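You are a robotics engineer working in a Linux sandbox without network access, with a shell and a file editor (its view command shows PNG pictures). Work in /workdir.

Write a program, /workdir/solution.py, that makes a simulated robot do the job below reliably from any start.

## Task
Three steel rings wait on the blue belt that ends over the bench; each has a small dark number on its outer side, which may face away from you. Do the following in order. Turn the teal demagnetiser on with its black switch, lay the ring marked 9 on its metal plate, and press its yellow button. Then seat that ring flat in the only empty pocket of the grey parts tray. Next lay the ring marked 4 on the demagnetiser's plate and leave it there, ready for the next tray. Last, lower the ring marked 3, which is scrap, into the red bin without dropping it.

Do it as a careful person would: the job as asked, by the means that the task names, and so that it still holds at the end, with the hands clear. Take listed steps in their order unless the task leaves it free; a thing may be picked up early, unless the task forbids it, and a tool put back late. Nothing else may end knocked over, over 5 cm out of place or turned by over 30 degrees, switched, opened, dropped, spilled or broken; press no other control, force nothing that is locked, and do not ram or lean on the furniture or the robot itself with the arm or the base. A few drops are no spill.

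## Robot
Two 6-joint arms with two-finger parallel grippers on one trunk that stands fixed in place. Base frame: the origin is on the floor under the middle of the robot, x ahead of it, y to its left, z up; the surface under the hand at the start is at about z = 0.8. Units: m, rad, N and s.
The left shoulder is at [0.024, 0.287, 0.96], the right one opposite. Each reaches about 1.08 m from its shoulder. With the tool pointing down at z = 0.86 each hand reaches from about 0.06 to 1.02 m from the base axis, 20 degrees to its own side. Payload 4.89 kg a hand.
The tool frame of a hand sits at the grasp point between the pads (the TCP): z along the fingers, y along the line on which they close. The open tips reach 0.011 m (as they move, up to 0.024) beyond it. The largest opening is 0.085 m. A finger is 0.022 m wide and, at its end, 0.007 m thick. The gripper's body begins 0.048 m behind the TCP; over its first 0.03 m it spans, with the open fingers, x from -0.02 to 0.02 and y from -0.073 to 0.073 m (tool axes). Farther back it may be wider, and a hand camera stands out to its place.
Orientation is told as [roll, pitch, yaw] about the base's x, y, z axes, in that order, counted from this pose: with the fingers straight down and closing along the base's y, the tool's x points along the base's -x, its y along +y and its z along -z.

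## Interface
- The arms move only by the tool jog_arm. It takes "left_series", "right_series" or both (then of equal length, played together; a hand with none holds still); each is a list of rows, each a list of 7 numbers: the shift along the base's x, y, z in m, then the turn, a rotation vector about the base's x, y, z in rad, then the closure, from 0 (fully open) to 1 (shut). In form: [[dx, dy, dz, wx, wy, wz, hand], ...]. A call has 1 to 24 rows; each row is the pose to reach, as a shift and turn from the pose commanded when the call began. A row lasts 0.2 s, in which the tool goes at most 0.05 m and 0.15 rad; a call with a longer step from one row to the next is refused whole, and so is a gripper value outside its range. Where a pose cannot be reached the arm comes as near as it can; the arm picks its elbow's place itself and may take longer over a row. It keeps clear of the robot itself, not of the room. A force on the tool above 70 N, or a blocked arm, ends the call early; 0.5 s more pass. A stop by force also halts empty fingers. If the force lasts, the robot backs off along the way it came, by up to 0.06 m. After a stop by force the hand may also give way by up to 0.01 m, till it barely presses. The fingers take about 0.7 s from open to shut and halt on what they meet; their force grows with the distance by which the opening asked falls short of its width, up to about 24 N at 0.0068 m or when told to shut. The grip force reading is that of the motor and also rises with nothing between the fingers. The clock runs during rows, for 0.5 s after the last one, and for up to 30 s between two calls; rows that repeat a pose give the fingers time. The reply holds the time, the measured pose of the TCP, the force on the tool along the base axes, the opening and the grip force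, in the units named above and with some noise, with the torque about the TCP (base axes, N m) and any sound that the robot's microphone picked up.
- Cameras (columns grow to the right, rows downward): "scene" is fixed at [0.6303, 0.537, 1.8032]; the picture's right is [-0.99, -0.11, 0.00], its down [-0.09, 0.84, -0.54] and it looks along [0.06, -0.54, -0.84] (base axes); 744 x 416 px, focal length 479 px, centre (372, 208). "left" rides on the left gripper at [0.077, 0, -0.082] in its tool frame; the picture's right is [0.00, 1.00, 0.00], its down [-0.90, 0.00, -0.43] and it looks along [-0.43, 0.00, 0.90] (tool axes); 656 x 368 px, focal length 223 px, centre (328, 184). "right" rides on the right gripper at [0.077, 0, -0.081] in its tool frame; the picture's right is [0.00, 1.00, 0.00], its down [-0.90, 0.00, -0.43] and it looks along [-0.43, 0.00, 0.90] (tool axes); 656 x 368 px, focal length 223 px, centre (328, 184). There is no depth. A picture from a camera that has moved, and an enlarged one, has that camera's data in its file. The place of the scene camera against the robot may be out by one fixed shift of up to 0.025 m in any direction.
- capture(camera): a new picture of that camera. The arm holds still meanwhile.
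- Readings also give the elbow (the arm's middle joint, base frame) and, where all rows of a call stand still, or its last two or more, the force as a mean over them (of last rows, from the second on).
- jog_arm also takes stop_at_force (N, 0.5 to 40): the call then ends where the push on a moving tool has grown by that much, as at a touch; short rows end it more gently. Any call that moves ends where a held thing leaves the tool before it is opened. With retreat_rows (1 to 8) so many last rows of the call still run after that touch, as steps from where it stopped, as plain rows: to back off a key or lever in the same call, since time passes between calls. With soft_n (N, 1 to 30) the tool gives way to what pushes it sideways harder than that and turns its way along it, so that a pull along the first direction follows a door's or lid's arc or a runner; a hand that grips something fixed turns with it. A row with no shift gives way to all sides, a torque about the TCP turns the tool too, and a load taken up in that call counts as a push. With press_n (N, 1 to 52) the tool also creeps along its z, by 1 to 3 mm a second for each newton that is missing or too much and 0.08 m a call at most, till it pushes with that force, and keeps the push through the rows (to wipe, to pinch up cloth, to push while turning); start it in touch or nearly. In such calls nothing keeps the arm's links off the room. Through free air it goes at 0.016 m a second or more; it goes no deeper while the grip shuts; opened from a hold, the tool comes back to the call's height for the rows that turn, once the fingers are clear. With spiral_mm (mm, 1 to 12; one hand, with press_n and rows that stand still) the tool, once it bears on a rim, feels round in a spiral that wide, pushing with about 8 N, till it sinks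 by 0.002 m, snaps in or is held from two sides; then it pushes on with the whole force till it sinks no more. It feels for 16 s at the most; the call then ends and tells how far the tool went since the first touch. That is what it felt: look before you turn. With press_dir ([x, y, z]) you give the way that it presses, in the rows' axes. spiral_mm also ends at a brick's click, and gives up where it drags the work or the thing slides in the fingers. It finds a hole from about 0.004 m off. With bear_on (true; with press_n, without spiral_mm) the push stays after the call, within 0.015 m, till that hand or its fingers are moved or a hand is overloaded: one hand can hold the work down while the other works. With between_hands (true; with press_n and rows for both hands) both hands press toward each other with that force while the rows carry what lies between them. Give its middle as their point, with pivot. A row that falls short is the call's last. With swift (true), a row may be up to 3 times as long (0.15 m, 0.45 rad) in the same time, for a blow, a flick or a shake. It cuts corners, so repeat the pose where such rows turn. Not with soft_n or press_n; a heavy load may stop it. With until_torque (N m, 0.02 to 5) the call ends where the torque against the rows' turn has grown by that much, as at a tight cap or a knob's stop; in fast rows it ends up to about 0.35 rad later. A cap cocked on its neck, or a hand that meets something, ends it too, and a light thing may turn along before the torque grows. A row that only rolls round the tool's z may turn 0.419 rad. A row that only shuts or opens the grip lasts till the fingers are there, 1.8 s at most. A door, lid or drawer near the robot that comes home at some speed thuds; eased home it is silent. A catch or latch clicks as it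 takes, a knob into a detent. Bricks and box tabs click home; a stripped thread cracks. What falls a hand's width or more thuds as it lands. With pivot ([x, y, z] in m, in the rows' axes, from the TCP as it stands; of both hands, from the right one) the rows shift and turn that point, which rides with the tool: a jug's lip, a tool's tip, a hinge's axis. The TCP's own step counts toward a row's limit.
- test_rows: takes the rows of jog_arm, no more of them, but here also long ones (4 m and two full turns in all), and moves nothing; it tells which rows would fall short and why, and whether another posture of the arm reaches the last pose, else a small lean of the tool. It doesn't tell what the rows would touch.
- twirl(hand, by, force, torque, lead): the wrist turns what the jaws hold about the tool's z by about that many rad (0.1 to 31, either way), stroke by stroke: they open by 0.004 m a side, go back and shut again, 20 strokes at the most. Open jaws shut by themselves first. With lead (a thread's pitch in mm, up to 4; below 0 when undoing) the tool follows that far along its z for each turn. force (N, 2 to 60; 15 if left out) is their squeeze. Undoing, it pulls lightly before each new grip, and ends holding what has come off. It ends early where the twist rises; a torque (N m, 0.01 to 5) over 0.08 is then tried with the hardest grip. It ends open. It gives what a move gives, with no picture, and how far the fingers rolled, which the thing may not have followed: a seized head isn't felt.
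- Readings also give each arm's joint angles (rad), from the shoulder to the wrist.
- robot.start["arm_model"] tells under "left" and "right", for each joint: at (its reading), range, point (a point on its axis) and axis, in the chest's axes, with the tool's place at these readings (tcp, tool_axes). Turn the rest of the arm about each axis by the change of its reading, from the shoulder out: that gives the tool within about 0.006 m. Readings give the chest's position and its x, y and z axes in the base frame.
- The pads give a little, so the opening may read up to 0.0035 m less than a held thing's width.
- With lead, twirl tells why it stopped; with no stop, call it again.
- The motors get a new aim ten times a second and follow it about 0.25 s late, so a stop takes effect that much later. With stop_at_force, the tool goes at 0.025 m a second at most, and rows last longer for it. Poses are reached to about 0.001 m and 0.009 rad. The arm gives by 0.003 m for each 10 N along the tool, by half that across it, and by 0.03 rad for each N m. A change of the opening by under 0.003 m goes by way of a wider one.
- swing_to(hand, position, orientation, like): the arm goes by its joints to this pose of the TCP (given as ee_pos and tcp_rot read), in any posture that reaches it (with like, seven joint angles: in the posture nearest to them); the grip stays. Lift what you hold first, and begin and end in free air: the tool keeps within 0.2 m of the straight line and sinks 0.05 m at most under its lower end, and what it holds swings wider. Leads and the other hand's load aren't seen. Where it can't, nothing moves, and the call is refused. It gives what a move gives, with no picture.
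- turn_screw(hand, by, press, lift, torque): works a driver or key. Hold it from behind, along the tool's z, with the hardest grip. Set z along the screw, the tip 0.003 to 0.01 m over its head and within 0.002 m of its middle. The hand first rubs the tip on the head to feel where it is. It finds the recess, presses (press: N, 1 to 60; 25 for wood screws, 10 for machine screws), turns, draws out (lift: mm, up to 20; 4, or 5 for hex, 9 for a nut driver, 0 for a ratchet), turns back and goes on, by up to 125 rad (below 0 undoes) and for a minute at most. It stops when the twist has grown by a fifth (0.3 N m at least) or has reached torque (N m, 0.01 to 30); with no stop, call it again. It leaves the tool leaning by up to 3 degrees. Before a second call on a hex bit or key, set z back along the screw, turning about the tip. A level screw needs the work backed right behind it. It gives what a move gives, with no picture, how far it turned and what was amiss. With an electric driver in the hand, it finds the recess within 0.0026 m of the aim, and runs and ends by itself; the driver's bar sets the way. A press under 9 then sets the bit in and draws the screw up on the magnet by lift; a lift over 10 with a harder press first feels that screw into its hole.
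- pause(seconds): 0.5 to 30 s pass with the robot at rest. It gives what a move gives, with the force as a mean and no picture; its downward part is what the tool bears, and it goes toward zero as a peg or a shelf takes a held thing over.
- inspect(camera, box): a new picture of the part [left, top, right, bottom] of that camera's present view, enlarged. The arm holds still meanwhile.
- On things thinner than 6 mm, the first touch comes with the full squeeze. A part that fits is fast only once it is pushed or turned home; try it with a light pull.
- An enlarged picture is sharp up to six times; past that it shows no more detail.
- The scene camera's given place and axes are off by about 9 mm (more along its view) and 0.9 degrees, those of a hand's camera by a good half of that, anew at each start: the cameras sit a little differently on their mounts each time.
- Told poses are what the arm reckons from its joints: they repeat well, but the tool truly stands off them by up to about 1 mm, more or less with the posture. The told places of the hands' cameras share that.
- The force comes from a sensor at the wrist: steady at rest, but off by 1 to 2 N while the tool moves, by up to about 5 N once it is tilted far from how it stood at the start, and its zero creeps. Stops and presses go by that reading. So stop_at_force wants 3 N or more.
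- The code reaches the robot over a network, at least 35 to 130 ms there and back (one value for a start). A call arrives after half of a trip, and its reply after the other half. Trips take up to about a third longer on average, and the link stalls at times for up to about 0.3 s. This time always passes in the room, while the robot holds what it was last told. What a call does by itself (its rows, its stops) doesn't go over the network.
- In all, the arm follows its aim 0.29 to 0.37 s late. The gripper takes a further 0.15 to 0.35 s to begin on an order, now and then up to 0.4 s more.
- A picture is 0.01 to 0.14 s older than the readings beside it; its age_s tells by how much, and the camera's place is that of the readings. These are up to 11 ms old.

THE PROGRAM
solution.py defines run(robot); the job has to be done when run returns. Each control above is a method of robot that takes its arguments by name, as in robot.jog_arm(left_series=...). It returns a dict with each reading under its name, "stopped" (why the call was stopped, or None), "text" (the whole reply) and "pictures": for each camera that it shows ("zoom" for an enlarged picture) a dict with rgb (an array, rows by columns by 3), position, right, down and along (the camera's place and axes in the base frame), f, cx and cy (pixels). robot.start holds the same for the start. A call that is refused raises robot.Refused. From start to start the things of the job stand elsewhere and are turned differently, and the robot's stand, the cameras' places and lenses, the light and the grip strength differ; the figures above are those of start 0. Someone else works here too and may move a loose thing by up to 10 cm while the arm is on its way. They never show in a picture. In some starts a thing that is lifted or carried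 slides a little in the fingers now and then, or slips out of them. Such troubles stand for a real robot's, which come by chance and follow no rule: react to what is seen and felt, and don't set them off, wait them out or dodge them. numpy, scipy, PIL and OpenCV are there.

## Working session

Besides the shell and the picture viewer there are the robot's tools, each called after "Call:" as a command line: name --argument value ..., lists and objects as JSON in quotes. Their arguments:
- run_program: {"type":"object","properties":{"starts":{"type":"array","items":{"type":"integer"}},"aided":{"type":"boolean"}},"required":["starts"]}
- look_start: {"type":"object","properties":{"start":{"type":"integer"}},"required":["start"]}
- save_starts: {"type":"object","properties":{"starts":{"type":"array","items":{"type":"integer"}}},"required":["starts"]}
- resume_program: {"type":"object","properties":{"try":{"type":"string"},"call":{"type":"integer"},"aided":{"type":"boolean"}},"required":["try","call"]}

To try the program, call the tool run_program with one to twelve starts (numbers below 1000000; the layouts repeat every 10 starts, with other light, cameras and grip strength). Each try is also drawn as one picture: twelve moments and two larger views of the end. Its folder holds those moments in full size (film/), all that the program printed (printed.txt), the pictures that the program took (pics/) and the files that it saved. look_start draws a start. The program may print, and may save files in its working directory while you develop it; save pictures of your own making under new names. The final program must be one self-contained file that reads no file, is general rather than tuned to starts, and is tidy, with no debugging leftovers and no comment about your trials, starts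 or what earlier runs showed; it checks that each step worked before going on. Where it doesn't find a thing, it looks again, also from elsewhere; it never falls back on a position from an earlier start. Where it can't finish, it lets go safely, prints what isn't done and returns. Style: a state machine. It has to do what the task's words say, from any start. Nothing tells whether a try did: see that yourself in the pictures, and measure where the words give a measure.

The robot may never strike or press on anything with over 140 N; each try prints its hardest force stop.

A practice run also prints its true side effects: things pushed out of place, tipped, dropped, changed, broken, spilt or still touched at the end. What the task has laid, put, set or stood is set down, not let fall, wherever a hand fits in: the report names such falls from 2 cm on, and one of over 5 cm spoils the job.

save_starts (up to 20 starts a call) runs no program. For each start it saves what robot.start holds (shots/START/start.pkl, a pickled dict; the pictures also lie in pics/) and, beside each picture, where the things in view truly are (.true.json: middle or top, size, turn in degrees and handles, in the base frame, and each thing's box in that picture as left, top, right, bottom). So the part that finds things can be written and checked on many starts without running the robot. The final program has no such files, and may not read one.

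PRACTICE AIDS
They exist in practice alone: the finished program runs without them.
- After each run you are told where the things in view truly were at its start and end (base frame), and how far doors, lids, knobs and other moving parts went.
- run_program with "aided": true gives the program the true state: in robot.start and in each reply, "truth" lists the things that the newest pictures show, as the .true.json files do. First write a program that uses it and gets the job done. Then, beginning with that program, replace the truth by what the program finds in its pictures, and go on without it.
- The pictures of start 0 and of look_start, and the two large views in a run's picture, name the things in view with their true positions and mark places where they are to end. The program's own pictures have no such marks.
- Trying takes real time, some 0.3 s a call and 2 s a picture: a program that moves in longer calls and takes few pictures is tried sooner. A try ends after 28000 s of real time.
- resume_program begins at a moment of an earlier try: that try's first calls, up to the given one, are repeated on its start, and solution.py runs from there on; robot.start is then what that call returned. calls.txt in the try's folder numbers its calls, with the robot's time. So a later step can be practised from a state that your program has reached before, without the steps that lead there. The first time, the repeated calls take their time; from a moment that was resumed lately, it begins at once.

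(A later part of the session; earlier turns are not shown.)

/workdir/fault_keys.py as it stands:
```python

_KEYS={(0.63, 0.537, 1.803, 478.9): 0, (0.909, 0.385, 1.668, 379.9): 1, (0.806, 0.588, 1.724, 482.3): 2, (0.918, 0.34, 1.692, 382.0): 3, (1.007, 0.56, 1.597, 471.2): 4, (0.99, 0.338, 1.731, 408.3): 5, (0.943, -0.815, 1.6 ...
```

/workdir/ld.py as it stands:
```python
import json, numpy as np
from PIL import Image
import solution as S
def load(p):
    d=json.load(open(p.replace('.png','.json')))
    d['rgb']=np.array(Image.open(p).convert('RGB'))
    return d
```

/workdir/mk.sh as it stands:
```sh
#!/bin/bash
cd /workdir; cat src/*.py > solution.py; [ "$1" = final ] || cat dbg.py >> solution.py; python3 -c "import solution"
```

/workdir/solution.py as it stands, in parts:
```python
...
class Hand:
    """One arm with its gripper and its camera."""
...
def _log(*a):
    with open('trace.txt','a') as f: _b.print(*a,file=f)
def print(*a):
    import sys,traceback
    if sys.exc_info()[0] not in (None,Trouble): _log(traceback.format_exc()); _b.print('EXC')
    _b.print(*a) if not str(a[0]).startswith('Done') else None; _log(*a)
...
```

Call:
run_program --starts '[542232,364454]'

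```text
start 542232: the program ran to its end; ended at 295 s after 187 calls; force stops 0; side effects: none; picture: runs/022_start542232/film.png
truly, at the start (base frame, m): demagnetiser switch middle [0.772, 0.28, 0.862], turned to 0.0 degrees (shut 0.0, open 60.0); steel ring middle [1.107, -0.283, 0.893], turned 177.0 degrees; demagnetiser plate top [0.77, 0.15, 0.85], turned -90.0 degrees; demagnetiser pulse button middle [0.718, 0.268, 0.856], slid to -0.0 (shut 0.0, open 0.004); third tray pocket top [0.509, 0.107, 0.805], turned -90.0 degrees; steel ring middle [0.679, -0.269, 0.893], turned -86.0 degrees; steel ring middle [0.504, -0.257, 0.893], turned -167.0 degrees; reject bin top [0.314, -0.358, 0.804], turned 170.0 degrees; steel ring middle [0.509, 0.2, 0.818], turned -90.0 degrees; steel ring middle [0.509, 0.293, 0.818], turned -90.0 degrees; steel ring middle [0.602, 0.2, 0.818], turned -22.0 degrees; parts tray middle [0.555, 0.2, 0.809], turned -90.0 degrees; steel ring middle [0.602, 0.293, 0.818], turned -39.0 degrees; steel ring middle [0.602, 0.107, 0.818], turned -90.0 degrees; reject bin middle [0.314, -0.358, 0.862], turned 170.0 degrees; bench scale tare button middle [0.474, 0.415, 0.819], slid to -0.0 (shut 0.0, open 0.002)
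truly, at the end (base frame, m): demagnetiser switch middle [0.772, 0.28, 0.862], turned to 60.0 degrees (shut 0.0, open 60.0); steel ring middle [0.509, 0.107, 0.818], turned -113.0 degrees; demagnetiser plate top [0.77, 0.15, 0.85], turned -90.0 degrees; demagnetiser pulse button middle [0.718, 0.268, 0.856], slid to -0.0 (shut 0.0, open 0.004); third tray pocket top [0.509, 0.107, 0.805], turned -90.0 degrees; steel ring middle [0.769, 0.151, 0.863], turned -86.0 degrees; steel ring middle [0.296, -0.355, 0.817], turned -166.0 degrees; reject bin top [0.314, -0.358, 0.804], turned 170.0 degrees; bench scale middle [0.56, 0.47, 0.809], turned -90.0 degrees; steel ring middle [0.509, 0.293, 0.818], turned -90.0 degrees; reject bin middle [0.314, -0.358, 0.862], turned 170.0 degrees; steel ring middle [0.602, 0.293, 0.818], turned -39.0 degrees; height gauge lever middle [0.598, -0.743, 0.938], turned to -0.0 degrees (shut 0.0, open 60.0); steel ring middle [0.509, 0.2, 0.818], turned -90.0 degrees; steel ring middle [0.602, 0.2, 0.818], turned -22.0 degrees; parts tray middle [0.555, 0.2, 0.809], turned -90.0 degrees
truly, parts that move: demagnetiser switch turns from 0 (shut) to 60 (open) degrees: 0 at the start, 0 to 60 on the way, 60 at the end; demagnetiser pulse button slides from 0 (shut) to 4 (open) mm: -0 at the start, -0 to 3.5 on the way, -0 at the end; bench scale tare button slides from 0 (shut) to 2 (open) mm: -0 at the start, -0 to -0 on the way, -0 at the end; height gauge lever turns from 0 (shut) to 60 (open) degrees: -0 at the start, -0 to -0 on the way, -0 at the end; ramp roller turns from 0 (shut) to 360 (open) degrees: 0 at the start, 0 to 0 on the way, 0 at the end; ramp roller turns from 0 (shut) to 360 (open) degrees: 0 at the start, 0 to 0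 on the way, 0 at the end; ramp roller turns from 0 (shut) to 360 (open) degrees: 0 at the start, 0 to 0 on the way, 0 at the end; ramp roller turns from 0 (shut) to 360 (open) degrees: 0 at the start, 0 to 0 on the way, 0 at the end
The job is done.

start 364454: the program ran to its end; ended at 311 s after 210 calls; force stops 0; side effects: none; picture: runs/022_start364454/film.png
truly, at the start (base frame, m): demagnetiser switch middle [0.822, 0.23, 0.862], turned to 0.0 degrees (shut 0.0, open 60.0); steel ring middle [1.05, -0.312, 0.893], turned 53.0 degrees; demagnetiser plate top [0.82, 0.1, 0.85], turned -90.0 degrees; demagnetiser pulse button middle [0.768, 0.218, 0.856], slid to -0.0 (shut 0.0, open 0.004); third tray pocket top [0.559, 0.057, 0.805], turned -90.0 degrees; steel ring middle [0.78, -0.314, 0.893], turned -98.0 degrees; steel ring middle [0.561, -0.291, 0.893], turned -56.0 degrees; reject bin middle [0.336, -0.42, 0.862], turned -134.0 degrees; steel ring middle [0.559, 0.15, 0.818], turned -90.0 degrees; steel ring middle [0.559, 0.243, 0.818], turned -90.0 degrees; parts tray middle [0.605, 0.15, 0.809], turned -90.0 degrees; steel ring middle [0.652, 0.15, 0.818], turned -22.0 degrees
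truly, at the end (base frame, m): demagnetiser switch middle [0.822, 0.23, 0.862], turned to 60.0 degrees (shut 0.0, open 60.0); steel ring middle [0.559, 0.056, 0.818], turned 68.0 degrees; demagnetiser plate top [0.82, 0.1, 0.85], turned -90.0 degrees; demagnetiser pulse button middle [0.768, 0.218, 0.856], slid to -0.0 (shut 0.0, open 0.004); third tray pocket top [0.559, 0.057, 0.805], turned -90.0 degrees; steel ring middle [0.822, 0.1, 0.863], turned -98.0 degrees; steel ring middle [0.322, -0.434, 0.817], turned 21.0 degrees; reject bin top [0.336, -0.42, 0.804], turned -134.0 degrees; bench scale tare button middle [0.524, 0.365, 0.819], slid to -0.0 (shut 0.0, open 0.002); reject bin middle [0.336, -0.42, 0.862], turned -134.0 degrees; bench scale middle [0.61, 0.42, 0.809], turned -90.0 degrees; steel ring middle [0.559, 0.243, 0.818], turned -90.0 degrees; steel ring middle [0.652, 0.243, 0.818], turned -39.0 degrees; steel ring middle [0.559, 0.15, 0.818], turned -90.0 degrees
truly, parts that move: demagnetiser switch turns from 0 (shut) to 60 (open) degrees: 0 at the start, 0 to 60 on the way, 60 at the end; demagnetiser pulse button slides from 0 (shut) to 4 (open) mm: -0 at the start, -0 to 3.3 on the way, -0 at the end; bench scale tare button slides from 0 (shut) to 2 (open) mm: -0 at the start, -0 to -0 on the way, -0 at the end; ramp roller turns from 0 (shut) to 360 (open) degrees: 0 at the start, 0 to 0 on the way, 0 at the end; ramp roller turns from 0 (shut) to 360 (open) degrees: 0 at the start, 0 to 0 on the way, 0 at the end; ramp roller turns from 0 (shut) to 360 (open) degrees: 0 at the start, 0 to 0 on the way, 0 at the end; ramp roller turns from 0 (shut) to 360 (open) degrees: 0 at the start, 0 to 0 on the way, 0 at the end; ramp roller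 turns from 0 (shut) to 360 (open) degrees: 0 at the start, 0 to 0 on the way, 0 at the end
The job is done.
```

```bash
cd /workdir && cp -r src src_022 && for s in 542232 364454; do echo == $s; grep -E "fit_mount|\. calibrate|locate_tray|locate_demag|locate_belt|figures" runs/022_start$s/trace.txt | cut -c1-190; done
cat > fault3.py <<'E'


# ======== development only: worse cameras
_CASES={ # start: (left error mm, left gain target, right error mm, right gain target)
 1:((6,-8,24),255,(-8,8,-24),None), 3:((-8,8,-24),None,(8,-8,24),260), 5:((9,9,-22),245,(-9,-9,22),100),
 7:((-9,-9,22),100,(9,9,-22),250), 8:((0,11,-18),265,(11,0,18),265), 9:((11,0,18),235,(0,-11,-18),235)}
_run3=run
def run(robot):
    p=robot.start['pictures']['scene']
    key=tuple(round(float(x),3) for x in p['position'])+(round(float(p['f']),1),)
    c=_CASES[_KEYS[key]]; _log('case',c)
    err={'left':np.array(c[0])/1000,'right':np.array(c[2])/1000}; tgt={'left':c[1],'right':c[3]}; gain={}
    def spoil(side,pic):
        pic=dict(pic); ax=np.column_stack([pic[k] for k in ('right','down','along')]).astype(float)
        pic['position']=np.array(pic['position'],float)+ax@err[side]
        if tgt[side]:
            if side not in gain: gain[side]=tgt[side]/np.median(np.asarray(pic['rgb'])[:200].mean(2)); _log('gain',side,gain[side])
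            pic['rgb']=np.clip(np.asarray(pic['rgb'])*gain[side],0,255).astype(np.uint8)
        return pic
    class R:
        def __getattr__(self,n): return getattr(robot,n)
        def capture(self,camera):
            r=dict(robot.capture(camera=camera))
            if camera!='scene': r['pictures']={camera:spoil(camera,r['pictures'][camera])}
            return r
        def inspect(self,camera,box):
            r=dict(robot.inspect(camera=camera,box=box)); r['pictures']={'zoom':spoil(camera,r['pictures']['zoom'])}; return r
    at=Hand.camera_at
    def camera_at(self,pose):
        m=self.mount; self.mount=m+np.append(err[self.side],np.zeros(3))
        try: return at(self,pose)
        finally: self.mount=m
    Hand.camera_at=camera_at
    _run3(R())
E
./mk.sh; cat fault_keys.py fault3.py >> solution.py; python3 -c "import solution as s; print(sorted(s._KEYS.values()))"
```

```text
== 542232
   . locate_tray [0.5044 0.1139 0.805 ] 0.0 
   . fit_mount views 5 misfit 0.14
   . calibrate [-6.  -3.8 20.3] [ 0.16 -0.15  0.02] 
   . locate_tray [0.5086 0.1072 0.805 ] -0.1 
   . locate_demagnetiser [array([0.77, 0.15, 0.85]), array([0.7191, 0.2671, 0.847 ]), array([0.7721, 0.2801, 0.847 ])] 
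   . locate_belt_rings [ 0.473 -0.258  0.88 ] ['(0.5052 -0.2532 0.9024 y-167 t0.2)', '(0.6796 -0.2653 0.9023 y-87 t0.4)', '(1.1041 -0.2799 0.9039 y177 t0.3)'] 
   . fit_mount views 5 misfit 0.18
   . calibrate [ 0.7  5.4 -0.9] [-0.16 -0.04 -0.09] 
   . locate_belt_rings [ 0.472 -0.262  0.88 ] ['(0.5059 -0.2585 0.9058 y-167 t0.1)', '(0.6799 -0.2707 0.9061 y-87 t0.2)', '(1.1057 -0.2852 0.9061 y177 t0.2)'] 
   . figures 0.28
== 364454
   . locate_tray [0.5563 0.054  0.805 ] -0.2 
   . fit_mount views 5 misfit 0.34
   . calibrate [1.8 0.6 5.5] [0.27 0.28 0.05] 
   . locate_tray [0.5588 0.0566 0.805 ] -0.0 
   . locate_demagnetiser [array([0.821, 0.1  , 0.85 ]), array([0.7684, 0.2174, 0.847 ]), array([0.8224, 0.2304, 0.847 ])] 
   . locate_belt_rings [ 0.526 -0.309  0.88 ] ['(0.5594 -0.2906 0.8978 y-55 t0.9)', '(0.7781 -0.3111 0.8969 y-97 t0.5)', '(1.0475 -0.3062 0.8971 y54 t0.9)'] 
   . fit_mount views 5 misfit 0.32
   . calibrate [ 0.7  3.  -7. ] [-0.94 -0.11  0.04] 
   . locate_belt_rings [ 0.519 -0.313  0.88 ] ['(0.5595 -0.2941 0.9059 y-55 t0.2)', '(0.7782 -0.3150 0.9056 y-97 t1.1)', '(1.0474 -0.3105 0.9049 y54 t0.2)'] 
   . figures 0.3
[0, 1, 2, 3, 4, 5, 6, 7, 8, 9, 10, 11, 12, 13, 14, 15, 16, 17, 18, 19]
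```

Call:
run_program --starts '[1,3,5,7,8,9]'

```text
start 1: the program ran to its end; ended at 296 s after 184 calls; force stops 0; side effects: none; picture: runs/023_start1/film.png
truly, at the start (base frame, m): demagnetiser switch middle [0.822, 0.23, 0.862], turned to 0.0 degrees (shut 0.0, open 60.0); steel ring middle [0.872, -0.29, 0.893], turned -146.0 degrees; demagnetiser plate top [0.82, 0.1, 0.85], turned -90.0 degrees; demagnetiser pulse button middle [0.768, 0.218, 0.856], slid to -0.0 (shut 0.0, open 0.004); third tray pocket top [0.559, 0.057, 0.805], turned -90.0 degrees; steel ring middle [0.752, -0.339, 0.893], turned 88.0 degrees; steel ring middle [0.649, -0.325, 0.893], turned -169.0 degrees; reject bin top [0.333, -0.416, 0.804], turned -158.0 degrees; steel ring middle [0.559, 0.15, 0.818], turned -90.0 degrees; steel ring middle [0.559, 0.243, 0.818], turned -90.0 degrees; steel ring middle [0.652, 0.15, 0.818], turned -22.0 degrees; parts tray middle [0.605, 0.15, 0.809], turned -90.0 degrees; steel ring middle [0.652, 0.243, 0.818], turned -39.0 degrees; steel ring middle [0.652, 0.057, 0.818], turned -90.0 degrees; bench scale tare button middle [0.524, 0.365, 0.819], slid to -0.0 (shut 0.0, open 0.002); reject bin middle [0.333, -0.416, 0.862], turned -158.0 degrees
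truly, at the end (base frame, m): demagnetiser switch middle [0.822, 0.23, 0.862], turned to 60.0 degrees (shut 0.0, open 60.0); steel ring middle [0.559, 0.057, 0.818], turned -146.0 degrees; demagnetiser plate top [0.82, 0.1, 0.85], turned -90.0 degrees; demagnetiser pulse button middle [0.768, 0.218, 0.856], slid to -0.0 (shut 0.0, open 0.004); third tray pocket top [0.559, 0.057, 0.805], turned -90.0 degrees; steel ring middle [0.82, 0.101, 0.863], turned 88.0 degrees; steel ring middle [0.314, -0.422, 0.817], turned -167.0 degrees; reject bin top [0.333, -0.416, 0.804], turned -158.0 degrees; bench scale tare button middle [0.524, 0.365, 0.819], slid to -0.0 (shut 0.0, open 0.002); reject bin middle [0.333, -0.416, 0.862], turned -158.0 degrees; bench scale middle [0.61, 0.42, 0.809], turned -90.0 degrees; steel ring middle [0.559, 0.243, 0.818], turned -90.0 degrees; steel ring middle [0.652, 0.243, 0.818], turned -39.0 degrees; steel ring middle [0.559, 0.15, 0.818], turned -90.0 degrees
truly, parts that move: demagnetiser switch turns from 0 (shut) to 60 (open) degrees: 0 at the start, 0 to 60 on the way, 60 at the end; demagnetiser pulse button slides from 0 (shut) to 4 (open) mm: -0 at the start, -0 to 3.4 on the way, -0 at the end; bench scale tare button slides from 0 (shut) to 2 (open) mm: -0 at the start, -0 to -0 on the way, -0 at the end; ramp roller turns from 0 (shut) to 360 (open) degrees: 0 at the start, 0 to 0 on the way, 0 at the end; ramp roller turns from 0 (shut) to 360 (open) degrees: 0 at the start, 0 to 0 on the way, 0 at the end; ramp roller turns from 0 (shut) to 360 (open) degrees: 0 at the start, 0 to 0 on the way, 0 at the end; ramp roller turns from 0 (shut) to 360 (open) degrees: 0 at the start, 0 to 0 on the way, 0 at the end; ramp roller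 turns from 0 (shut) to 360 (open) degrees: 0 at the start, 0 to 0 on the way, 0 at the end
The job is done.

start 3: the program ran to its end; ended at 295 s after 183 calls; force stops 0; side effects: none; picture: runs/023_start3/film.png
truly, at the start (base frame, m): demagnetiser switch middle [0.822, 0.23, 0.862], turned to 0.0 degrees (shut 0.0, open 60.0); steel ring middle [0.862, -0.298, 0.893], turned -127.0 degrees; demagnetiser plate top [0.82, 0.1, 0.85], turned -90.0 degrees; demagnetiser pulse button middle [0.768, 0.218, 0.856], slid to -0.0 (shut 0.0, open 0.004); third tray pocket top [0.559, 0.057, 0.805], turned -90.0 degrees; steel ring middle [0.73, -0.294, 0.893], turned 31.0 degrees; steel ring middle [0.57, -0.285, 0.893], turned 101.0 degrees; reject bin top [0.331, -0.288, 0.804], turned 165.0 degrees; steel ring middle [0.559, 0.15, 0.818], turned -90.0 degrees; steel ring middle [0.559, 0.243, 0.818], turned -90.0 degrees; steel ring middle [0.652, 0.15, 0.818], turned -22.0 degrees; parts tray middle [0.605, 0.15, 0.809], turned -90.0 degrees; steel ring middle [0.652, 0.243, 0.818], turned -39.0 degrees; steel ring middle [0.652, 0.057, 0.818], turned -90.0 degrees; bench scale tare button middle [0.524, 0.365, 0.819], slid to -0.0 (shut 0.0, open 0.002); reject bin middle [0.331, -0.288, 0.862], turned 165.0 degrees
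truly, at the end (base frame, m): demagnetiser switch middle [0.822, 0.23, 0.862], turned to 60.0 degrees (shut 0.0, open 60.0); steel ring middle [0.557, 0.057, 0.818], turned -127.0 degrees; demagnetiser plate top [0.82, 0.1, 0.85], turned -90.0 degrees; demagnetiser pulse button middle [0.768, 0.218, 0.856], slid to -0.0 (shut 0.0, open 0.004); third tray pocket top [0.559, 0.057, 0.805], turned -90.0 degrees; steel ring middle [0.82, 0.101, 0.863], turned 31.0 degrees; steel ring middle [0.314, -0.281, 0.817], turned 106.0 degrees; reject bin top [0.331, -0.288, 0.804], turned 165.0 degrees; bench scale tare button middle [0.524, 0.365, 0.819], slid to -0.0 (shut 0.0, open 0.002); bench scale middle [0.61, 0.42, 0.809], turned -90.0 degrees; reject bin middle [0.331, -0.288, 0.862], turned 165.0 degrees; steel ring middle [0.559, 0.243, 0.818], turned -90.0 degrees; steel ring middle [0.652, 0.243, 0.818], turned -39.0 degrees; steel ring middle [0.559, 0.15, 0.818], turned -90.0 degrees
truly, parts that move: demagnetiser switch turns from 0 (shut) to 60 (open) degrees: 0 at the start, 0 to 60 on the way, 60 at the end; demagnetiser pulse button slides from 0 (shut) to 4 (open) mm: -0 at the start, -0 to 3.5 on the way, -0 at the end; bench scale tare button slides from 0 (shut) to 2 (open) mm: -0 at the start, -0 to -0 on the way, -0 at the end; ramp roller turns from 0 (shut) to 360 (open) degrees: 0 at the start, 0 to 0 on the way, 0 at the end; ramp roller turns from 0 (shut) to 360 (open) degrees: 0 at the start, 0 to 0 on the way, 0 at the end; ramp roller turns from 0 (shut) to 360 (open) degrees: 0 at the start, 0 to 0 on the way, 0 at the end; ramp roller turns from 0 (shut) to 360 (open) degrees: 0 at the start, 0 to 0 on the way, 0 at the end; ramp roller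 turns from 0 (shut) to 360 (open) degrees: 0 at the start, 0 to 0 on the way, 0 at the end
The job is done.

start 5: the program ran to its end; ended at 330 s after 206 calls; force stops 0; side effects: none; picture: runs/023_start5/film.png
truly, at the start (base frame, m): demagnetiser switch middle [0.872, 0.23, 0.862], turned to 0.0 degrees (shut 0.0, open 60.0); steel ring middle [0.973, -0.292, 0.893], turned 124.0 degrees; demagnetiser plate top [0.87, 0.1, 0.85], turned -90.0 degrees; demagnetiser pulse button middle [0.818, 0.218, 0.856], slid to -0.0 (shut 0.0, open 0.004); third tray pocket top [0.609, 0.057, 0.805], turned -90.0 degrees; steel ring middle [0.81, -0.289, 0.893], turned 99.0 degrees; steel ring middle [0.617, -0.308, 0.893], turned 31.0 degrees; reject bin top [0.378, -0.469, 0.804], turned 46.0 degrees; steel ring middle [0.609, 0.15, 0.818], turned -90.0 degrees; steel ring middle [0.609, 0.243, 0.818], turned -90.0 degrees; reject bin middle [0.378, -0.469, 0.862], turned 46.0 degrees; parts tray middle [0.655, 0.15, 0.809], turned -90.0 degrees; steel ring middle [0.702, 0.15, 0.818], turned -22.0 degrees; steel ring middle [0.702, 0.243, 0.818], turned -39.0 degrees; bench scale tare button middle [0.574, 0.365, 0.819], slid to -0.0 (shut 0.0, open 0.002); steel ring middle [0.702, 0.057, 0.818], turned -90.0 degrees
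truly, at the end (base frame, m): demagnetiser switch middle [0.872, 0.23, 0.862], turned to 60.0 degrees (shut 0.0, open 60.0); steel ring middle [0.609, 0.056, 0.818], turned 136.0 degrees; demagnetiser plate top [0.87, 0.1, 0.85], turned -90.0 degrees; demagnetiser pulse button middle [0.818, 0.218, 0.856], slid to -0.0 (shut 0.0, open 0.004); third tray pocket top [0.609, 0.057, 0.805], turned -90.0 degrees; steel ring middle [0.872, 0.1, 0.863], turned 99.0 degrees; steel ring middle [0.365, -0.482, 0.817], turned 38.0 degrees; reject bin top [0.378, -0.469, 0.804], turned 46.0 degrees; reject bin middle [0.378, -0.469, 0.862], turned 46.0 degrees; bench scale tare button middle [0.574, 0.365, 0.819], slid to -0.0 (shut 0.0, open 0.002); bench scale middle [0.66, 0.42, 0.809], turned -90.0 degrees; steel ring middle [0.609, 0.243, 0.818], turned -90.0 degrees; steel ring middle [0.702, 0.243, 0.818], turned -39.0 degrees; steel ring middle [0.609, 0.15, 0.818], turned -90.0 degrees
truly, parts that move: demagnetiser switch turns from 0 (shut) to 60 (open) degrees: 0 at the start, 0 to 60 on the way, 60 at the end; demagnetiser pulse button slides from 0 (shut) to 4 (open) mm: -0 at the start, -0 to 3.4 on the way, -0 at the end; bench scale tare button slides from 0 (shut) to 2 (open) mm: -0 at the start, -0 to -0 on the way, -0 at the end; ramp roller turns from 0 (shut) to 360 (open) degrees: 0 at the start, 0 to 0 on the way, 0 at the end; ramp roller turns from 0 (shut) to 360 (open) degrees: 0 at the start, 0 to 0 on the way, 0 at the end; ramp roller turns from 0 (shut) to 360 (open) degrees: 0 at the start, 0 to 0 on the way, 0 at the end; ramp roller turns from 0 (shut) to 360 (open) degrees: 0 at the start, 0 to 0 on the way, 0 at the end; ramp roller turns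 from 0 (shut) to 360 (open) degrees: 0 at the start, 0 to 0 on the way, 0 at the end
seat_first_ring: ring 9 is not where it was
The job is done.

start 7: the program ran to its end; ended at 308 s after 188 calls; force stops 0; side effects: none; picture: runs/023_start7/film.png
truly, at the start (base frame, m): demagnetiser switch middle [0.822, 0.23, 0.862], turned to 0.0 degrees (shut 0.0, open 60.0); steel ring middle [0.896, -0.308, 0.893], turned -161.0 degrees; demagnetiser plate top [0.82, 0.1, 0.85], turned -90.0 degrees; demagnetiser pulse button middle [0.768, 0.218, 0.856], slid to -0.0 (shut 0.0, open 0.004); third tray pocket top [0.559, 0.057, 0.805], turned -90.0 degrees; steel ring middle [0.693, -0.319, 0.893], turned 118.0 degrees; steel ring middle [0.569, -0.331, 0.893], turned 5.0 degrees; reject bin top [0.329, -0.126, 0.804], turned 65.0 degrees; steel ring middle [0.559, 0.243, 0.818], turned -90.0 degrees; steel ring middle [0.559, 0.15, 0.818], turned -90.0 degrees; steel ring middle [0.652, 0.243, 0.818], turned -39.0 degrees; parts tray middle [0.605, 0.15, 0.809], turned -90.0 degrees; steel ring middle [0.652, 0.15, 0.818], turned -22.0 degrees; bench scale tare button middle [0.524, 0.365, 0.819], slid to -0.0 (shut 0.0, open 0.002); steel ring middle [0.652, 0.057, 0.818], turned -90.0 degrees; reject bin middle [0.329, -0.126, 0.862], turned 65.0 degrees
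truly, at the end (base frame, m): demagnetiser switch middle [0.822, 0.23, 0.862], turned to 60.0 degrees (shut 0.0, open 60.0); steel ring middle [0.559, 0.057, 0.818], turned -160.0 degrees; demagnetiser plate top [0.82, 0.1, 0.85], turned -90.0 degrees; demagnetiser pulse button middle [0.768, 0.218, 0.856], slid to -0.0 (shut 0.0, open 0.004); third tray pocket top [0.559, 0.057, 0.805], turned -90.0 degrees; steel ring middle [0.82, 0.101, 0.863], turned 118.0 degrees; steel ring middle [0.319, -0.143, 0.817], turned 14.0 degrees; reject bin top [0.329, -0.126, 0.804], turned 65.0 degrees; bench scale tare button middle [0.524, 0.365, 0.819], slid to -0.0 (shut 0.0, open 0.002); bench scale middle [0.61, 0.42, 0.809], turned -90.0 degrees; steel ring middle [0.559, 0.243, 0.818], turned -90.0 degrees; steel ring middle [0.652, 0.243, 0.818], turned -39.0 degrees; steel ring middle [0.559, 0.15, 0.818], turned -90.0 degrees
truly, parts that move: demagnetiser switch turns from 0 (shut) to 60 (open) degrees: 0 at the start, 0 to 60 on the way, 60 at the end; demagnetiser pulse button slides from 0 (shut) to 4 (open) mm: -0 at the start, -0 to 3.5 on the way, -0 at the end; bench scale tare button slides from 0 (shut) to 2 (open) mm: -0 at the start, -0 to -0 on the way, -0 at the end; ramp roller turns from 0 (shut) to 360 (open) degrees: 0 at the start, 0 to 0 on the way, 0 at the end; ramp roller turns from 0 (shut) to 360 (open) degrees: 0 at the start, 0 to 0 on the way, 0 at the end; ramp roller turns from 0 (shut) to 360 (open) degrees: 0 at the start, 0 to 0 on the way, 0 at the end; ramp roller turns from 0 (shut) to 360 (open) degrees: 0 at the start, 0 to 0 on the way, 0 at the end; ramp roller turns from 0 (shut) to 360 (open) degrees: 0 at the start, 0 to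 0 on the way, 0 at the end
The job is done.

start 8: the program ran to its end; ended at 287 s after 187 calls; force stops 0; side effects: none; picture: runs/023_start8/film.png
truly, at the start (base frame, m): demagnetiser switch middle [0.822, 0.23, 0.862], turned to 0.0 degrees (shut 0.0, open 60.0); steel ring middle [0.957, -0.334, 0.893], turned -5.0 degrees; demagnetiser plate top [0.82, 0.1, 0.85], turned -90.0 degrees; demagnetiser pulse button middle [0.768, 0.218, 0.856], slid to -0.0 (shut 0.0, open 0.004); third tray pocket top [0.559, 0.057, 0.805], turned -90.0 degrees; steel ring middle [0.723, -0.3, 0.893], turned 9.0 degrees; steel ring middle [0.607, -0.31, 0.893], turned -20.0 degrees; reject bin top [0.35, -0.224, 0.804], turned -52.0 degrees; steel ring middle [0.559, 0.243, 0.818], turned -90.0 degrees; steel ring middle [0.559, 0.15, 0.818], turned -90.0 degrees; bench scale tare button middle [0.524, 0.365, 0.819], slid to -0.0 (shut 0.0, open 0.002); steel ring middle [0.652, 0.243, 0.818], turned -39.0 degrees; parts tray middle [0.605, 0.15, 0.809], turned -90.0 degrees; steel ring middle [0.652, 0.15, 0.818], turned -22.0 degrees; reject bin middle [0.35, -0.224, 0.862], turned -52.0 degrees; bench scale middle [0.61, 0.42, 0.809], turned -90.0 degrees
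truly, at the end (base frame, m): demagnetiser switch middle [0.822, 0.23, 0.862], turned to 60.0 degrees (shut 0.0, open 60.0); steel ring middle [0.558, 0.057, 0.818], turned -5.0 degrees; demagnetiser plate top [0.82, 0.1, 0.85], turned -90.0 degrees; demagnetiser pulse button middle [0.768, 0.218, 0.856], slid to -0.0 (shut 0.0, open 0.004); third tray pocket top [0.559, 0.057, 0.805], turned -90.0 degrees; steel ring middle [0.82, 0.102, 0.863], turned 9.0 degrees; steel ring middle [0.337, -0.209, 0.817], turned -23.0 degrees; reject bin top [0.35, -0.224, 0.804], turned -52.0 degrees; bench scale tare button middle [0.524, 0.365, 0.819], slid to -0.0 (shut 0.0, open 0.002); bench scale middle [0.61, 0.42, 0.809], turned -90.0 degrees; steel ring middle [0.559, 0.243, 0.818], turned -90.0 degrees; reject bin middle [0.35, -0.224, 0.862], turned -52.0 degrees; steel ring middle [0.652, 0.243, 0.818], turned -39.0 degrees; steel ring middle [0.559, 0.15, 0.818], turned -90.0 degrees
truly, parts that move: demagnetiser switch turns from 0 (shut) to 60 (open) degrees: 0 at the start, 0 to 60 on the way, 60 at the end; demagnetiser pulse button slides from 0 (shut) to 4 (open) mm: -0 at the start, -0 to 3.4 on the way, -0 at the end; bench scale tare button slides from 0 (shut) to 2 (open) mm: -0 at the start, -0 to -0 on the way, -0 at the end; ramp roller turns from 0 (shut) to 360 (open) degrees: 0 at the start, 0 to 0 on the way, 0 at the end; ramp roller turns from 0 (shut) to 360 (open) degrees: 0 at the start, 0 to 0 on the way, 0 at the end; ramp roller turns from 0 (shut) to 360 (open) degrees: 0 at the start, 0 to 0 on the way, 0 at the end; ramp roller turns from 0 (shut) to 360 (open) degrees: 0 at the start, 0 to 0 on the way, 0 at the end; ramp roller turns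 from 0 (shut) to 360 (open) degrees: 0 at the start, 0 to 0 on the way, 0 at the end
The job is done.

start 9: the program ran to its end; ended at 322 s after 208 calls; force stops 0; side effects: none; picture: runs/023_start9/film.png
truly, at the start (base frame, m): demagnetiser switch middle [0.872, 0.28, 0.862], turned to 0.0 degrees (shut 0.0, open 60.0); steel ring middle [0.882, -0.241, 0.893], turned 104.0 degrees; demagnetiser plate top [0.87, 0.15, 0.85], turned -90.0 degrees; demagnetiser pulse button middle [0.818, 0.268, 0.856], slid to -0.0 (shut 0.0, open 0.004); third tray pocket top [0.609, 0.107, 0.805], turned -90.0 degrees; steel ring middle [0.745, -0.26, 0.893], turned -65.0 degrees; steel ring middle [0.657, -0.26, 0.893], turned -20.0 degrees; reject bin top [0.438, -0.181, 0.804], turned -19.0 degrees; reject bin middle [0.438, -0.181, 0.862], turned -19.0 degrees; steel ring middle [0.609, 0.293, 0.818], turned -90.0 degrees; steel ring middle [0.609, 0.2, 0.818], turned -90.0 degrees
truly, at the end (base frame, m): demagnetiser switch middle [0.872, 0.28, 0.862], turned to 60.0 degrees (shut 0.0, open 60.0); steel ring middle [0.608, 0.107, 0.818], turned 103.0 degrees; demagnetiser plate top [0.87, 0.15, 0.85], turned -90.0 degrees; demagnetiser pulse button middle [0.818, 0.268, 0.856], slid to -0.0 (shut 0.0, open 0.004); third tray pocket top [0.609, 0.107, 0.805], turned -90.0 degrees; steel ring middle [0.87, 0.151, 0.863], turned -65.0 degrees; steel ring middle [0.42, -0.176, 0.817], turned -20.0 degrees; reject bin top [0.438, -0.181, 0.804], turned -19.0 degrees; bench scale tare button middle [0.574, 0.415, 0.819], slid to -0.0 (shut 0.0, open 0.002); steel ring middle [0.609, 0.293, 0.818], turned -90.0 degrees; bench scale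 middle [0.66, 0.47, 0.809], turned -90.0 degrees; reject bin middle [0.438, -0.181, 0.862], turned -19.0 degrees; steel ring middle [0.702, 0.293, 0.818], turned -39.0 degrees; steel ring middle [0.609, 0.2, 0.818], turned -90.0 degrees; height gauge lever middle [0.698, -0.743, 0.938], turned to -0.0 degrees (shut 0.0, open 60.0); parts tray middle [0.655, 0.2, 0.809], turned -90.0 degrees
truly, parts that move: demagnetiser switch turns from 0 (shut) to 60 (open) degrees: 0 at the start, 0 to 60 on the way, 60 at the end; demagnetiser pulse button slides from 0 (shut) to 4 (open) mm: -0 at the start, -0 to 3.6 on the way, -0 at the end; height gauge lever turns from 0 (shut) to 60 (open) degrees: -0 at the start, -0 to -0 on the way, -0 at the end; bench scale tare button slides from 0 (shut) to 2 (open) mm: -0 at the start, -0 to -0 on the way, -0 at the end; gauge block drawer slides from 0 (shut) to 360 (open) mm: 0 at the start, 0 to 0 on the way, 0 at the end; ramp roller turns from 0 (shut) to 360 (open) degrees: 0 at the start, 0 to 0 on the way, 0 at the end; ramp roller turns from 0 (shut) to 360 (open) degrees: 0 at the start, 0 to 0 on the way, 0 at the end; ramp roller turns from 0 (shut) to 360 (open) degrees: 0 at the start, 0 to 0 on the way, 0 at the end
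seat_first_ring: ring 9 is not where it was
The job is done.
```

```bash
cd /workdir && for s in 1 3 5 7 8 9; do echo "$s: $(grep -E "fit_mount|\. calibrate" runs/023_start$s/trace.txt | sed 's/ *\. //; s/fit_mount//; s/calibrate//' | tr '\n' ' ' | cut -c1-200)"; done; for s in 5 9; do grep -B2 -A4 "not where" runs/023_start$s/trace.txt | cut -c1-110; done
cat > an32.py <<'E'
import glob,numpy as np,cv2,json
from ld import load
R=[];P=[];seen=set()
for f in sorted(glob.glob('runs/*/pics/000_*.png')+glob.glob('shots/*/pics/*.png')):
    try: p=load(f)
    except Exception: continue
    key=(tuple(p['position']),p['f'])
    if key in seen or 'zoom' in f: continue
    seen.add(key); a=p['rgb'].astype(np.float32); s=cv2.GaussianBlur(a,(0,0),1.5).reshape(-1,3)
    g=s[(np.ptp(s,axis=1)<0.3*s.max(1))&(s.max(1)>70)&(s.max(1)<245)]
    cast=np.median(g/g.mean(1,keepdims=True),axis=0); grey=a.mean(2)
    hp=np.abs(grey-cv2.blur(grey,(3,3)))
    R.append([*cast,np.median(hp)*1.57,np.percentile(hp,99)/np.percentile(np.abs(grey-cv2.blur(grey,(9,9))),99),p['f'],'scene' in f])
    if 'left' in f: P.append(p['position'])
R=np.array(R); np.set_printoptions(precision=3,suppress=True)
print(len(R)); print('hand',np.percentile(R[R[:,-1]==0],[0,50,100],axis=0)[:,:-1]); print('scene',np.percentile(R[R[:,-1]==1],[0,50,100],axis=0)[:,:-1]); print(np.percentile(P,[0,50,100],axis=0))
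E
python3 an32.py
```

```text
1:  views 5 misfit 0.18  [ -2.9   8.7 -17.6] [-0.26 -0.15  0.01]   views 5 misfit 0.19  [ 9.8 -5.6 28.3] [-0.1  -0.33 -0.26]  
3:  views 5 misfit 0.24  [10.1 -8.4 20.1] [-0.67  0.46  0.11]   views 5 misfit 0.26  [ -2.1  11.4 -16.2] [ 0.2  -0.3   0.01]  
5:  views 5 misfit 0.20  [-10.5 -13.1  23.5] [-0.23  0.04 -0.02]   views 5 misfit 0.24  [  4.9   2.1 -26.9] [ 0.39 -0.17 -0.19]  
7:  views 5 misfit 0.21  [  4.2  12.  -22.9] [ 0.04 -0.17 -0.21]   views 5 misfit 0.27  [-7.6 -6.4 23.2] [-0.24  0.18  0.1 ]  
8:  views 5 misfit 0.30  [  3.1 -11.2  13.2] [-0.16  0.36  0.22]   views 5 misfit 0.20  [-14.2   1.3 -18.4] [-0.07 -0.41 -0.19]  
9:  views 5 misfit 0.28  [-13.6  -1.7 -14.6] [-0.33  0.08  0.26]   views 5 misfit 0.22  [-0.9 14.8 27.3] [ 0.37 -0.17  0.03]  
   . plan the pocket left pick 135 lean 0 drop 135 
   . sight None at [0.871 0.101 0.877] 
seat_first_ring: ring 9 is not where it was
   . sight (0.8844 0.1653 0.8763 y136 t4.4) 
   . search (0.8844 0.1653 0.8763 y136 t4.4) cpu 1.7
   . plan the pocket left pick 135 lean 0 drop 135 
   . sight (0.8849 0.1652 0.8763 y136 t4.4) 
   . plan the pocket left pick 135 lean 0 drop 135 
   . sight None at [0.871 0.151 0.876] 
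seat_first_ring: ring 9 is not where it was
   . sight (0.9002 0.1818 0.8762 y103 t0.1) 
   . search (0.9002 0.1818 0.8762 y103 t0.1) cpu 1.2
   . plan the pocket left pick 135 lean 0 drop 135 
   . sight (0.9006 0.1818 0.8754 y103 t0.2) 
192
hand [[  0.911   0.976   0.946   0.756   0.254 222.9  ]
 [  0.992   0.994   1.016   1.396   0.471 222.9  ]
 [  1.064   1.009   1.08    2.675   0.748 222.9  ]]
scene [[  0.958   0.981   0.949   0.989   0.426 363.7  ]
 [  1.001   0.994   1.006   1.628   0.592 453.7  ]
 [  1.065   1.014   1.052   3.082   0.778 571.5  ]]
[[0.297 0.104 1.219]
 [0.445 0.2   1.262]
 [0.508 0.324 1.324]]
```

```bash
cd /workdir && cat mk.sh && ./mk.sh final && wc solution.py && grep -n -i "dbg\|fault\|trace" solution.py | head; awk 'length>116' solution.py | head; ls src; ls runs | tail -30
```

```text
#!/bin/bash
cd /workdir; cat src/*.py > solution.py; [ "$1" = final ] || cat dbg.py >> solution.py; python3 -c "import solution"
 1730  8988 79740 solution.py
968:    likeness: dict = field(default_factory=lambda: dict.fromkeys(STROKES, 0.0))
969:    searched: np.ndarray = field(default_factory=lambda: np.zeros(len(SECTORS), bool))
970:    hindered: list = field(default_factory=list)
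1361:                read.setdefault(digit, []).append(ring)
10_head.py
20_view.py
30_ring.py
35_digits.py
40_things.py
50_arm.py
60_job.py
020_start140877
020_start17544
020_start251988
020_start28655
020_start3100
020_start362099
020_start39766
020_start4211
020_start473206
020_start5322
020_start6433
020_start984703
021_start186676
021_start275565
021_start364454
021_start453343
021_start542232
021_start631121
021_start720010
021_start819909
021_start897787
021_start908898
022_start364454
022_start542232
023_start1
023_start3
023_start5
023_start7
023_start8
023_start9
```

```bash
cd /workdir && cat an24.py | head -60; echo -------; cat an25.py; echo -------; cat an26.py
```

```text
import glob,sys,numpy as np,collections
import solution as S, old021 as O
from ld import load
from PIL import Image
from multiprocessing import Pool
TARGETS=[None,110,255,290]
def level(d,side):
    fs=sorted(glob.glob(f'{d}/pics/*_{side}.png'))
    return np.median(np.array(Image.open(fs[1]).convert('RGB')).astype(float)[:200].mean(2))
def gained(p,g):
    q=dict(p); q['rgb']=np.clip(p['rgb']*g+np.random.default_rng(0).normal(0,1.5*(g<1),p['rgb'].shape),0,255).astype(np.uint8); return q
def rings(M,p):
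    v=M.View.of(p); c=v.on_level(v.size/2,0.866)
    half=0.3 if v.f<240 else min(0.3,0.7*np.hypot(*v.size)*np.linalg.norm(c-v.position)/v.f)
    return list(M.find_rings(v,M.Plan.around(c,half,0.0007),M.LEVEL,v.f>300))
def work(job):
    f,lv=job; p=load(f); out=[]
    ref=rings(O,p)
    for t in TARGETS:
        q=p if t is None else gained(p,t/lv)
        for name,M in (('old',O),('new',S)):
            got=ref if (t is None and M is O) else rings(M,q)
            v=S.View.of(p)
            central=[r for r in ref if np.linalg.norm(v.project(r.top)-v.centre)<0.9*v.f or v.f>300]
            lost=[r.top for r in central if min([np.linalg.norm(r.top-g.top) for g in got]+[9])>0.004]
            extra=[(g.top,g.tilt) for g in got if min([np.linalg.norm(r.top-g.top) for r in ref]+[9])>0.004]
            out.append((t,name,'zoom' if 'zoom' in f else 'whole',len(central),lost,extra))
    return f,out
if __name__=='__main__':
    jobs=[]
    for d in sys.argv[1:]:
        d='runs/'+d; lv=(level(d,'left'),level(d,'right'))
        last=0
        for f in sorted(glob.glob(d+'/pics/*.png')):
            if 'scene' in f or '/000_' in f: continue
            p=load(f); g=p['rgb']
            import json
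            side=json.load(open(f[:-4]+'.json')).get('camera')
            s=0 if ('left' in f or side=='left') else 1 if ('right' in f or side=='right') else int(p['position'][1]<-0.05)
            jobs.append((f,lv[s]))
    res=Pool(4).map(work,jobs,2)
    T=collections.defaultdict(lambda:[0,0,0])
    for f,out in res:
        for t,name,kind,n,lost,extra in out:
            a=T[(str(t),kind,name)]; a[0]+=n; a[1]+=len(lost); a[2]+=len(extra)
            if name=='new':
                for e,tilt in extra:
                    if not(min(abs(e[2]-z) for z in (.831,.876,.906,.83))<0.02 and tilt<0.1): print('odd extra',t,f[5:],e.round(3),round(np.degrees(tilt)))
                if kind=='zoom' and t!=290:
                    for l in lost: print('lost',t,f[5:],l.round(3))
    for k in sorted(T): print(k,T[k])
-------
# close looks: a ring in the middle of an enlarged picture, under other exposures
import glob,sys,numpy as np,collections
import solution as S, old021 as O
from ld import load
from an24 import level,gained
from multiprocessing import Pool
def work(job):
    f,lv=job; p=load(f); v=S.View.of(p)
    if v.f<260: return f,[]
    c=v.on_level(v.size/2,0.866); half=min(0.3,0.7*np.hypot(*v.size)*np.linalg.norm(c-v.position)/v.f)
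    cands=[r for z in (0.866,) for r in S.find_rings(v,S.Plan.around(c,half,0.0007),S.LEVEL,True)]
    cands+=list(S.find_rings(v,S.Plan.around(v.position+0.115*v.axes[:,2]*0+ (v.on_level(v.size/2,v.position[2]-0.09)-v.position),0.08,0.0007),S.LEVEL,True,0.35)) if not cands else []
    cands=[r for r in cands if np.linalg.norm(v.project(r.top)-v.size/2)<90]
    if not cands: return f,[]
    ref=cands[0]; out=[]
    for t in (None,100,255,290,330):
        q=p if t is None else gained(p,t/lv)
        for name,M,extra in (('old',O,()),('new',S,(S.FAINT_OUTLINE,))):
            got=[g for g in M.find_rings(M.View.of(q),M.Plan.around(ref.top,0.065,0.0007),ref.axes,True,*extra) if np.linalg.norm(g.top-ref.top)<0.042]
            out.append((str(t),name,np.linalg.norm(got[0].top-ref.top) if got else None,ref.top))
    return f,out
if __name__=='__main__':
    jobs=[]
    for d in sys.argv[1:]:
        d='runs/'+d; lv=(level(d,'left'),level(d,'right'))
        for f in sorted(glob.glob(d+'/pics/*_zoom.png')):
            p=load(f); jobs.append((f,lv[int(p['position'][1]<-0.05)] if '364454' not in f else 255))
    T=collections.defaultdict(list)
    for f,out in Pool(2).map(work,jobs,2):
        for t,name,e,top in out:
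            T[t,name].append(e)
            if name=='new' and t!='330' and (e is None or e>0.002): print(t,f[5:],top.round(3),e)
    for k in sorted(T):
        e=[x for x in T[k] if x is not None]; print(k,len(T[k]),'lost',len(T[k])-len(e),'err mm',np.round(1000*np.percentile(e,[50,95,100]),2))
-------
import glob,sys,numpy as np,collections,cv2
import solution as S
from ld import load
from an24 import level,gained
from multiprocessing import Pool
TS=(100,230,255,290)
def work(d):
    lv=(level(d,'left'),level(d,'right')); out=[]
    fs=sorted(glob.glob(d+'/pics/*.png')); case=None; binn=None; disp=[]
    def each(name,p,l,fn,cmp):
        ref=fn(S.View.of(p))
        if ref is None: return None
        for t in TS:
            try: g=fn(S.View.of(gained(p,t/l)))
            except Exception as e: g=None
            out.append((name,t,None if g is None else cmp(ref,g),f))
        return ref
    for f in fs:
        p=load(f); v=S.View.of(p)
        if f.endswith('_left.png') and case is None and '/000_' not in f:
            near=S.coloured_patch(v,S.teal,S.CASE_Z,0.008)
            if near is not None and S.gap(near,v.position)<0.12:
                case=each('case',p,lv[0],lambda w:S.find_demagnetiser(w,near),lambda a,b:max(S.gap(a.plate,b.plate),S.gap(a.switch,b.switch),S.gap(a.button,b.button)))
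        elif 'zoom' in f and case is not None and v.position[1]>0:
            mid=v.on_level(v.size/2,0.86)
            if S.gap(mid,case.switch)<0.02:
                def sw(w):
                    foot=S.find_knob(w,case.switch,0.04,0.00025)
                    b=None if foot is None else S.switch_bearing(w,foot)
                    return None if b is None else (foot,b)
                each('switch',p,lv[0],sw,lambda a,b:S.gap(a[0],b[0])+0.01*abs(S.wrap(a[1]-b[1])))
            elif S.gap(mid,case.button)<0.02:
                each('button',p,lv[0],lambda w:S.find_button(w,case.button),S.gap)
            elif S.gap(mid,case.display)<0.025: disp.append(p)
        elif f.endswith('_right.png') and '/000_' not in f:
            if v.position[0]>0.6: each('belt',p,lv[1],S.find_belt,lambda a,b:S.gap(a.end,b.end))
            near=S.coloured_patch(v,S.red,0.87,0.012)
            if near is not None and S.gap(near,v.position)<0.15 and binn is None:
                c,r=np.meshgrid(np.arange(v.size[0]),np.arange(v.size[1])); hid=S.behind_fingers(v,np.stack([c,r],-1))
                binn=each('bin',p,lv[1],lambda w:S.find_bin(w,near,hid),lambda a,b:S.gap(a.foot,b.foot))
        elif 'zoom' in f and v.position[1]<-0.05 and v.position[2]<1.08:
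            c=v.on_level(v.size/2,0.9)
            def dig(w):
                r=next((r for r in S.find_rings(w,S.Plan.around(c+[0,0,0.006],0.07,0.0007),S.LEVEL,False,0.35) if S.gap(r.top,c)<0.04),None)
                if r is None: return None
                sc=S.digit_likeness(w,r); (s2,_),(s,k)=sorted((b,a) for a,b in sc.items())[-2:]
                return k if s>S.SURE_DIGIT and s>s2+0.12 else None
            each('digit',p,lv[1],dig,lambda a,b:float(a!=b))
        elif 'scene' in f and '/000_' in f:
            l=np.median(p['rgb'].mean(2))*1.25
            each('scene teal',p,l,lambda w:S.coloured_patch(w,S.teal,S.CASE_Z,0.008),S.gap)
            each('scene red',p,l,lambda w:S.coloured_patch(w,S.red,0.87,0.012),S.gap)
    if len(disp)>=2:
        for t in TS:
            a,b=[S.display_figures(S.View.of(gained(p,t/lv[0])),case) for p in disp[:2]]
            out.append(('display',t,float(cv2.matchTemplate(a,b[4:-4,4:-4],cv2.TM_CCOEFF_NORMED).max())/1000,d))
    return out
if __name__=='__main__':
    ds=[d for d in sorted(glob.glob('runs/02[01]_start*')) if '542232' not in d and '364454' not in d]
    T=collections.defaultdict(list)
    for out in Pool(2).map(work,ds,1):
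        for name,t,e,f in out: T[name,t].append((e,f))
    import pickle; pickle.dump(dict(T),open('stress.pkl','wb'))
    for k in sorted(T):
        e=[x for x,_ in T[k] if x is not None]; print(k,len(T[k]),'lost',len(T[k])-len(e),'err mm',np.round(1000*np.percentile(e,[50,90,100]),2) if e else '')
```

```bash
cd /workdir && cp solution.py solution_024.py && cp solution.py sol024.py && sed -e 's/^import solution as S/import sol024 as S/' -e 's/^from an24 import level,gained/from an24 import level/' -e 's/^TS=.*/TS=("warm","cold","green","magenta","blur","grain")\ndef spoil(p,t):\n    q=dict(p); x=p["rgb"].astype(float)\n    g={"warm":(1.1,1,0.9),"cold":(0.9,1,1.1),"green":(0.93,1.04,0.93),"magenta":(1.06,0.96,1.06)}.get(t)\n    if g: x=x*g\n    if t=="blur": x=cv2.GaussianBlur(x,(0,0),1.0)\n    if t=="grain": x=x+np.random.default_rng(0).normal(0,5,x.shape)\n    q["rgb"]=np.clip(x,0,255).astype(np.uint8); return q/' -e 's#gained(p,t/l)#spoil(p,t)#' -e 's#gained(p,t/lv\[0\])#spoil(p,t)#' -e 's/stress.pkl/stress2.pkl/' an26.py > an33.py && (OMP_NUM_THREADS=1 nohup python3 an33.py > an33.out 2>&1 &) ; sleep 2; cat an33.out; nproc
```

```text
2
```

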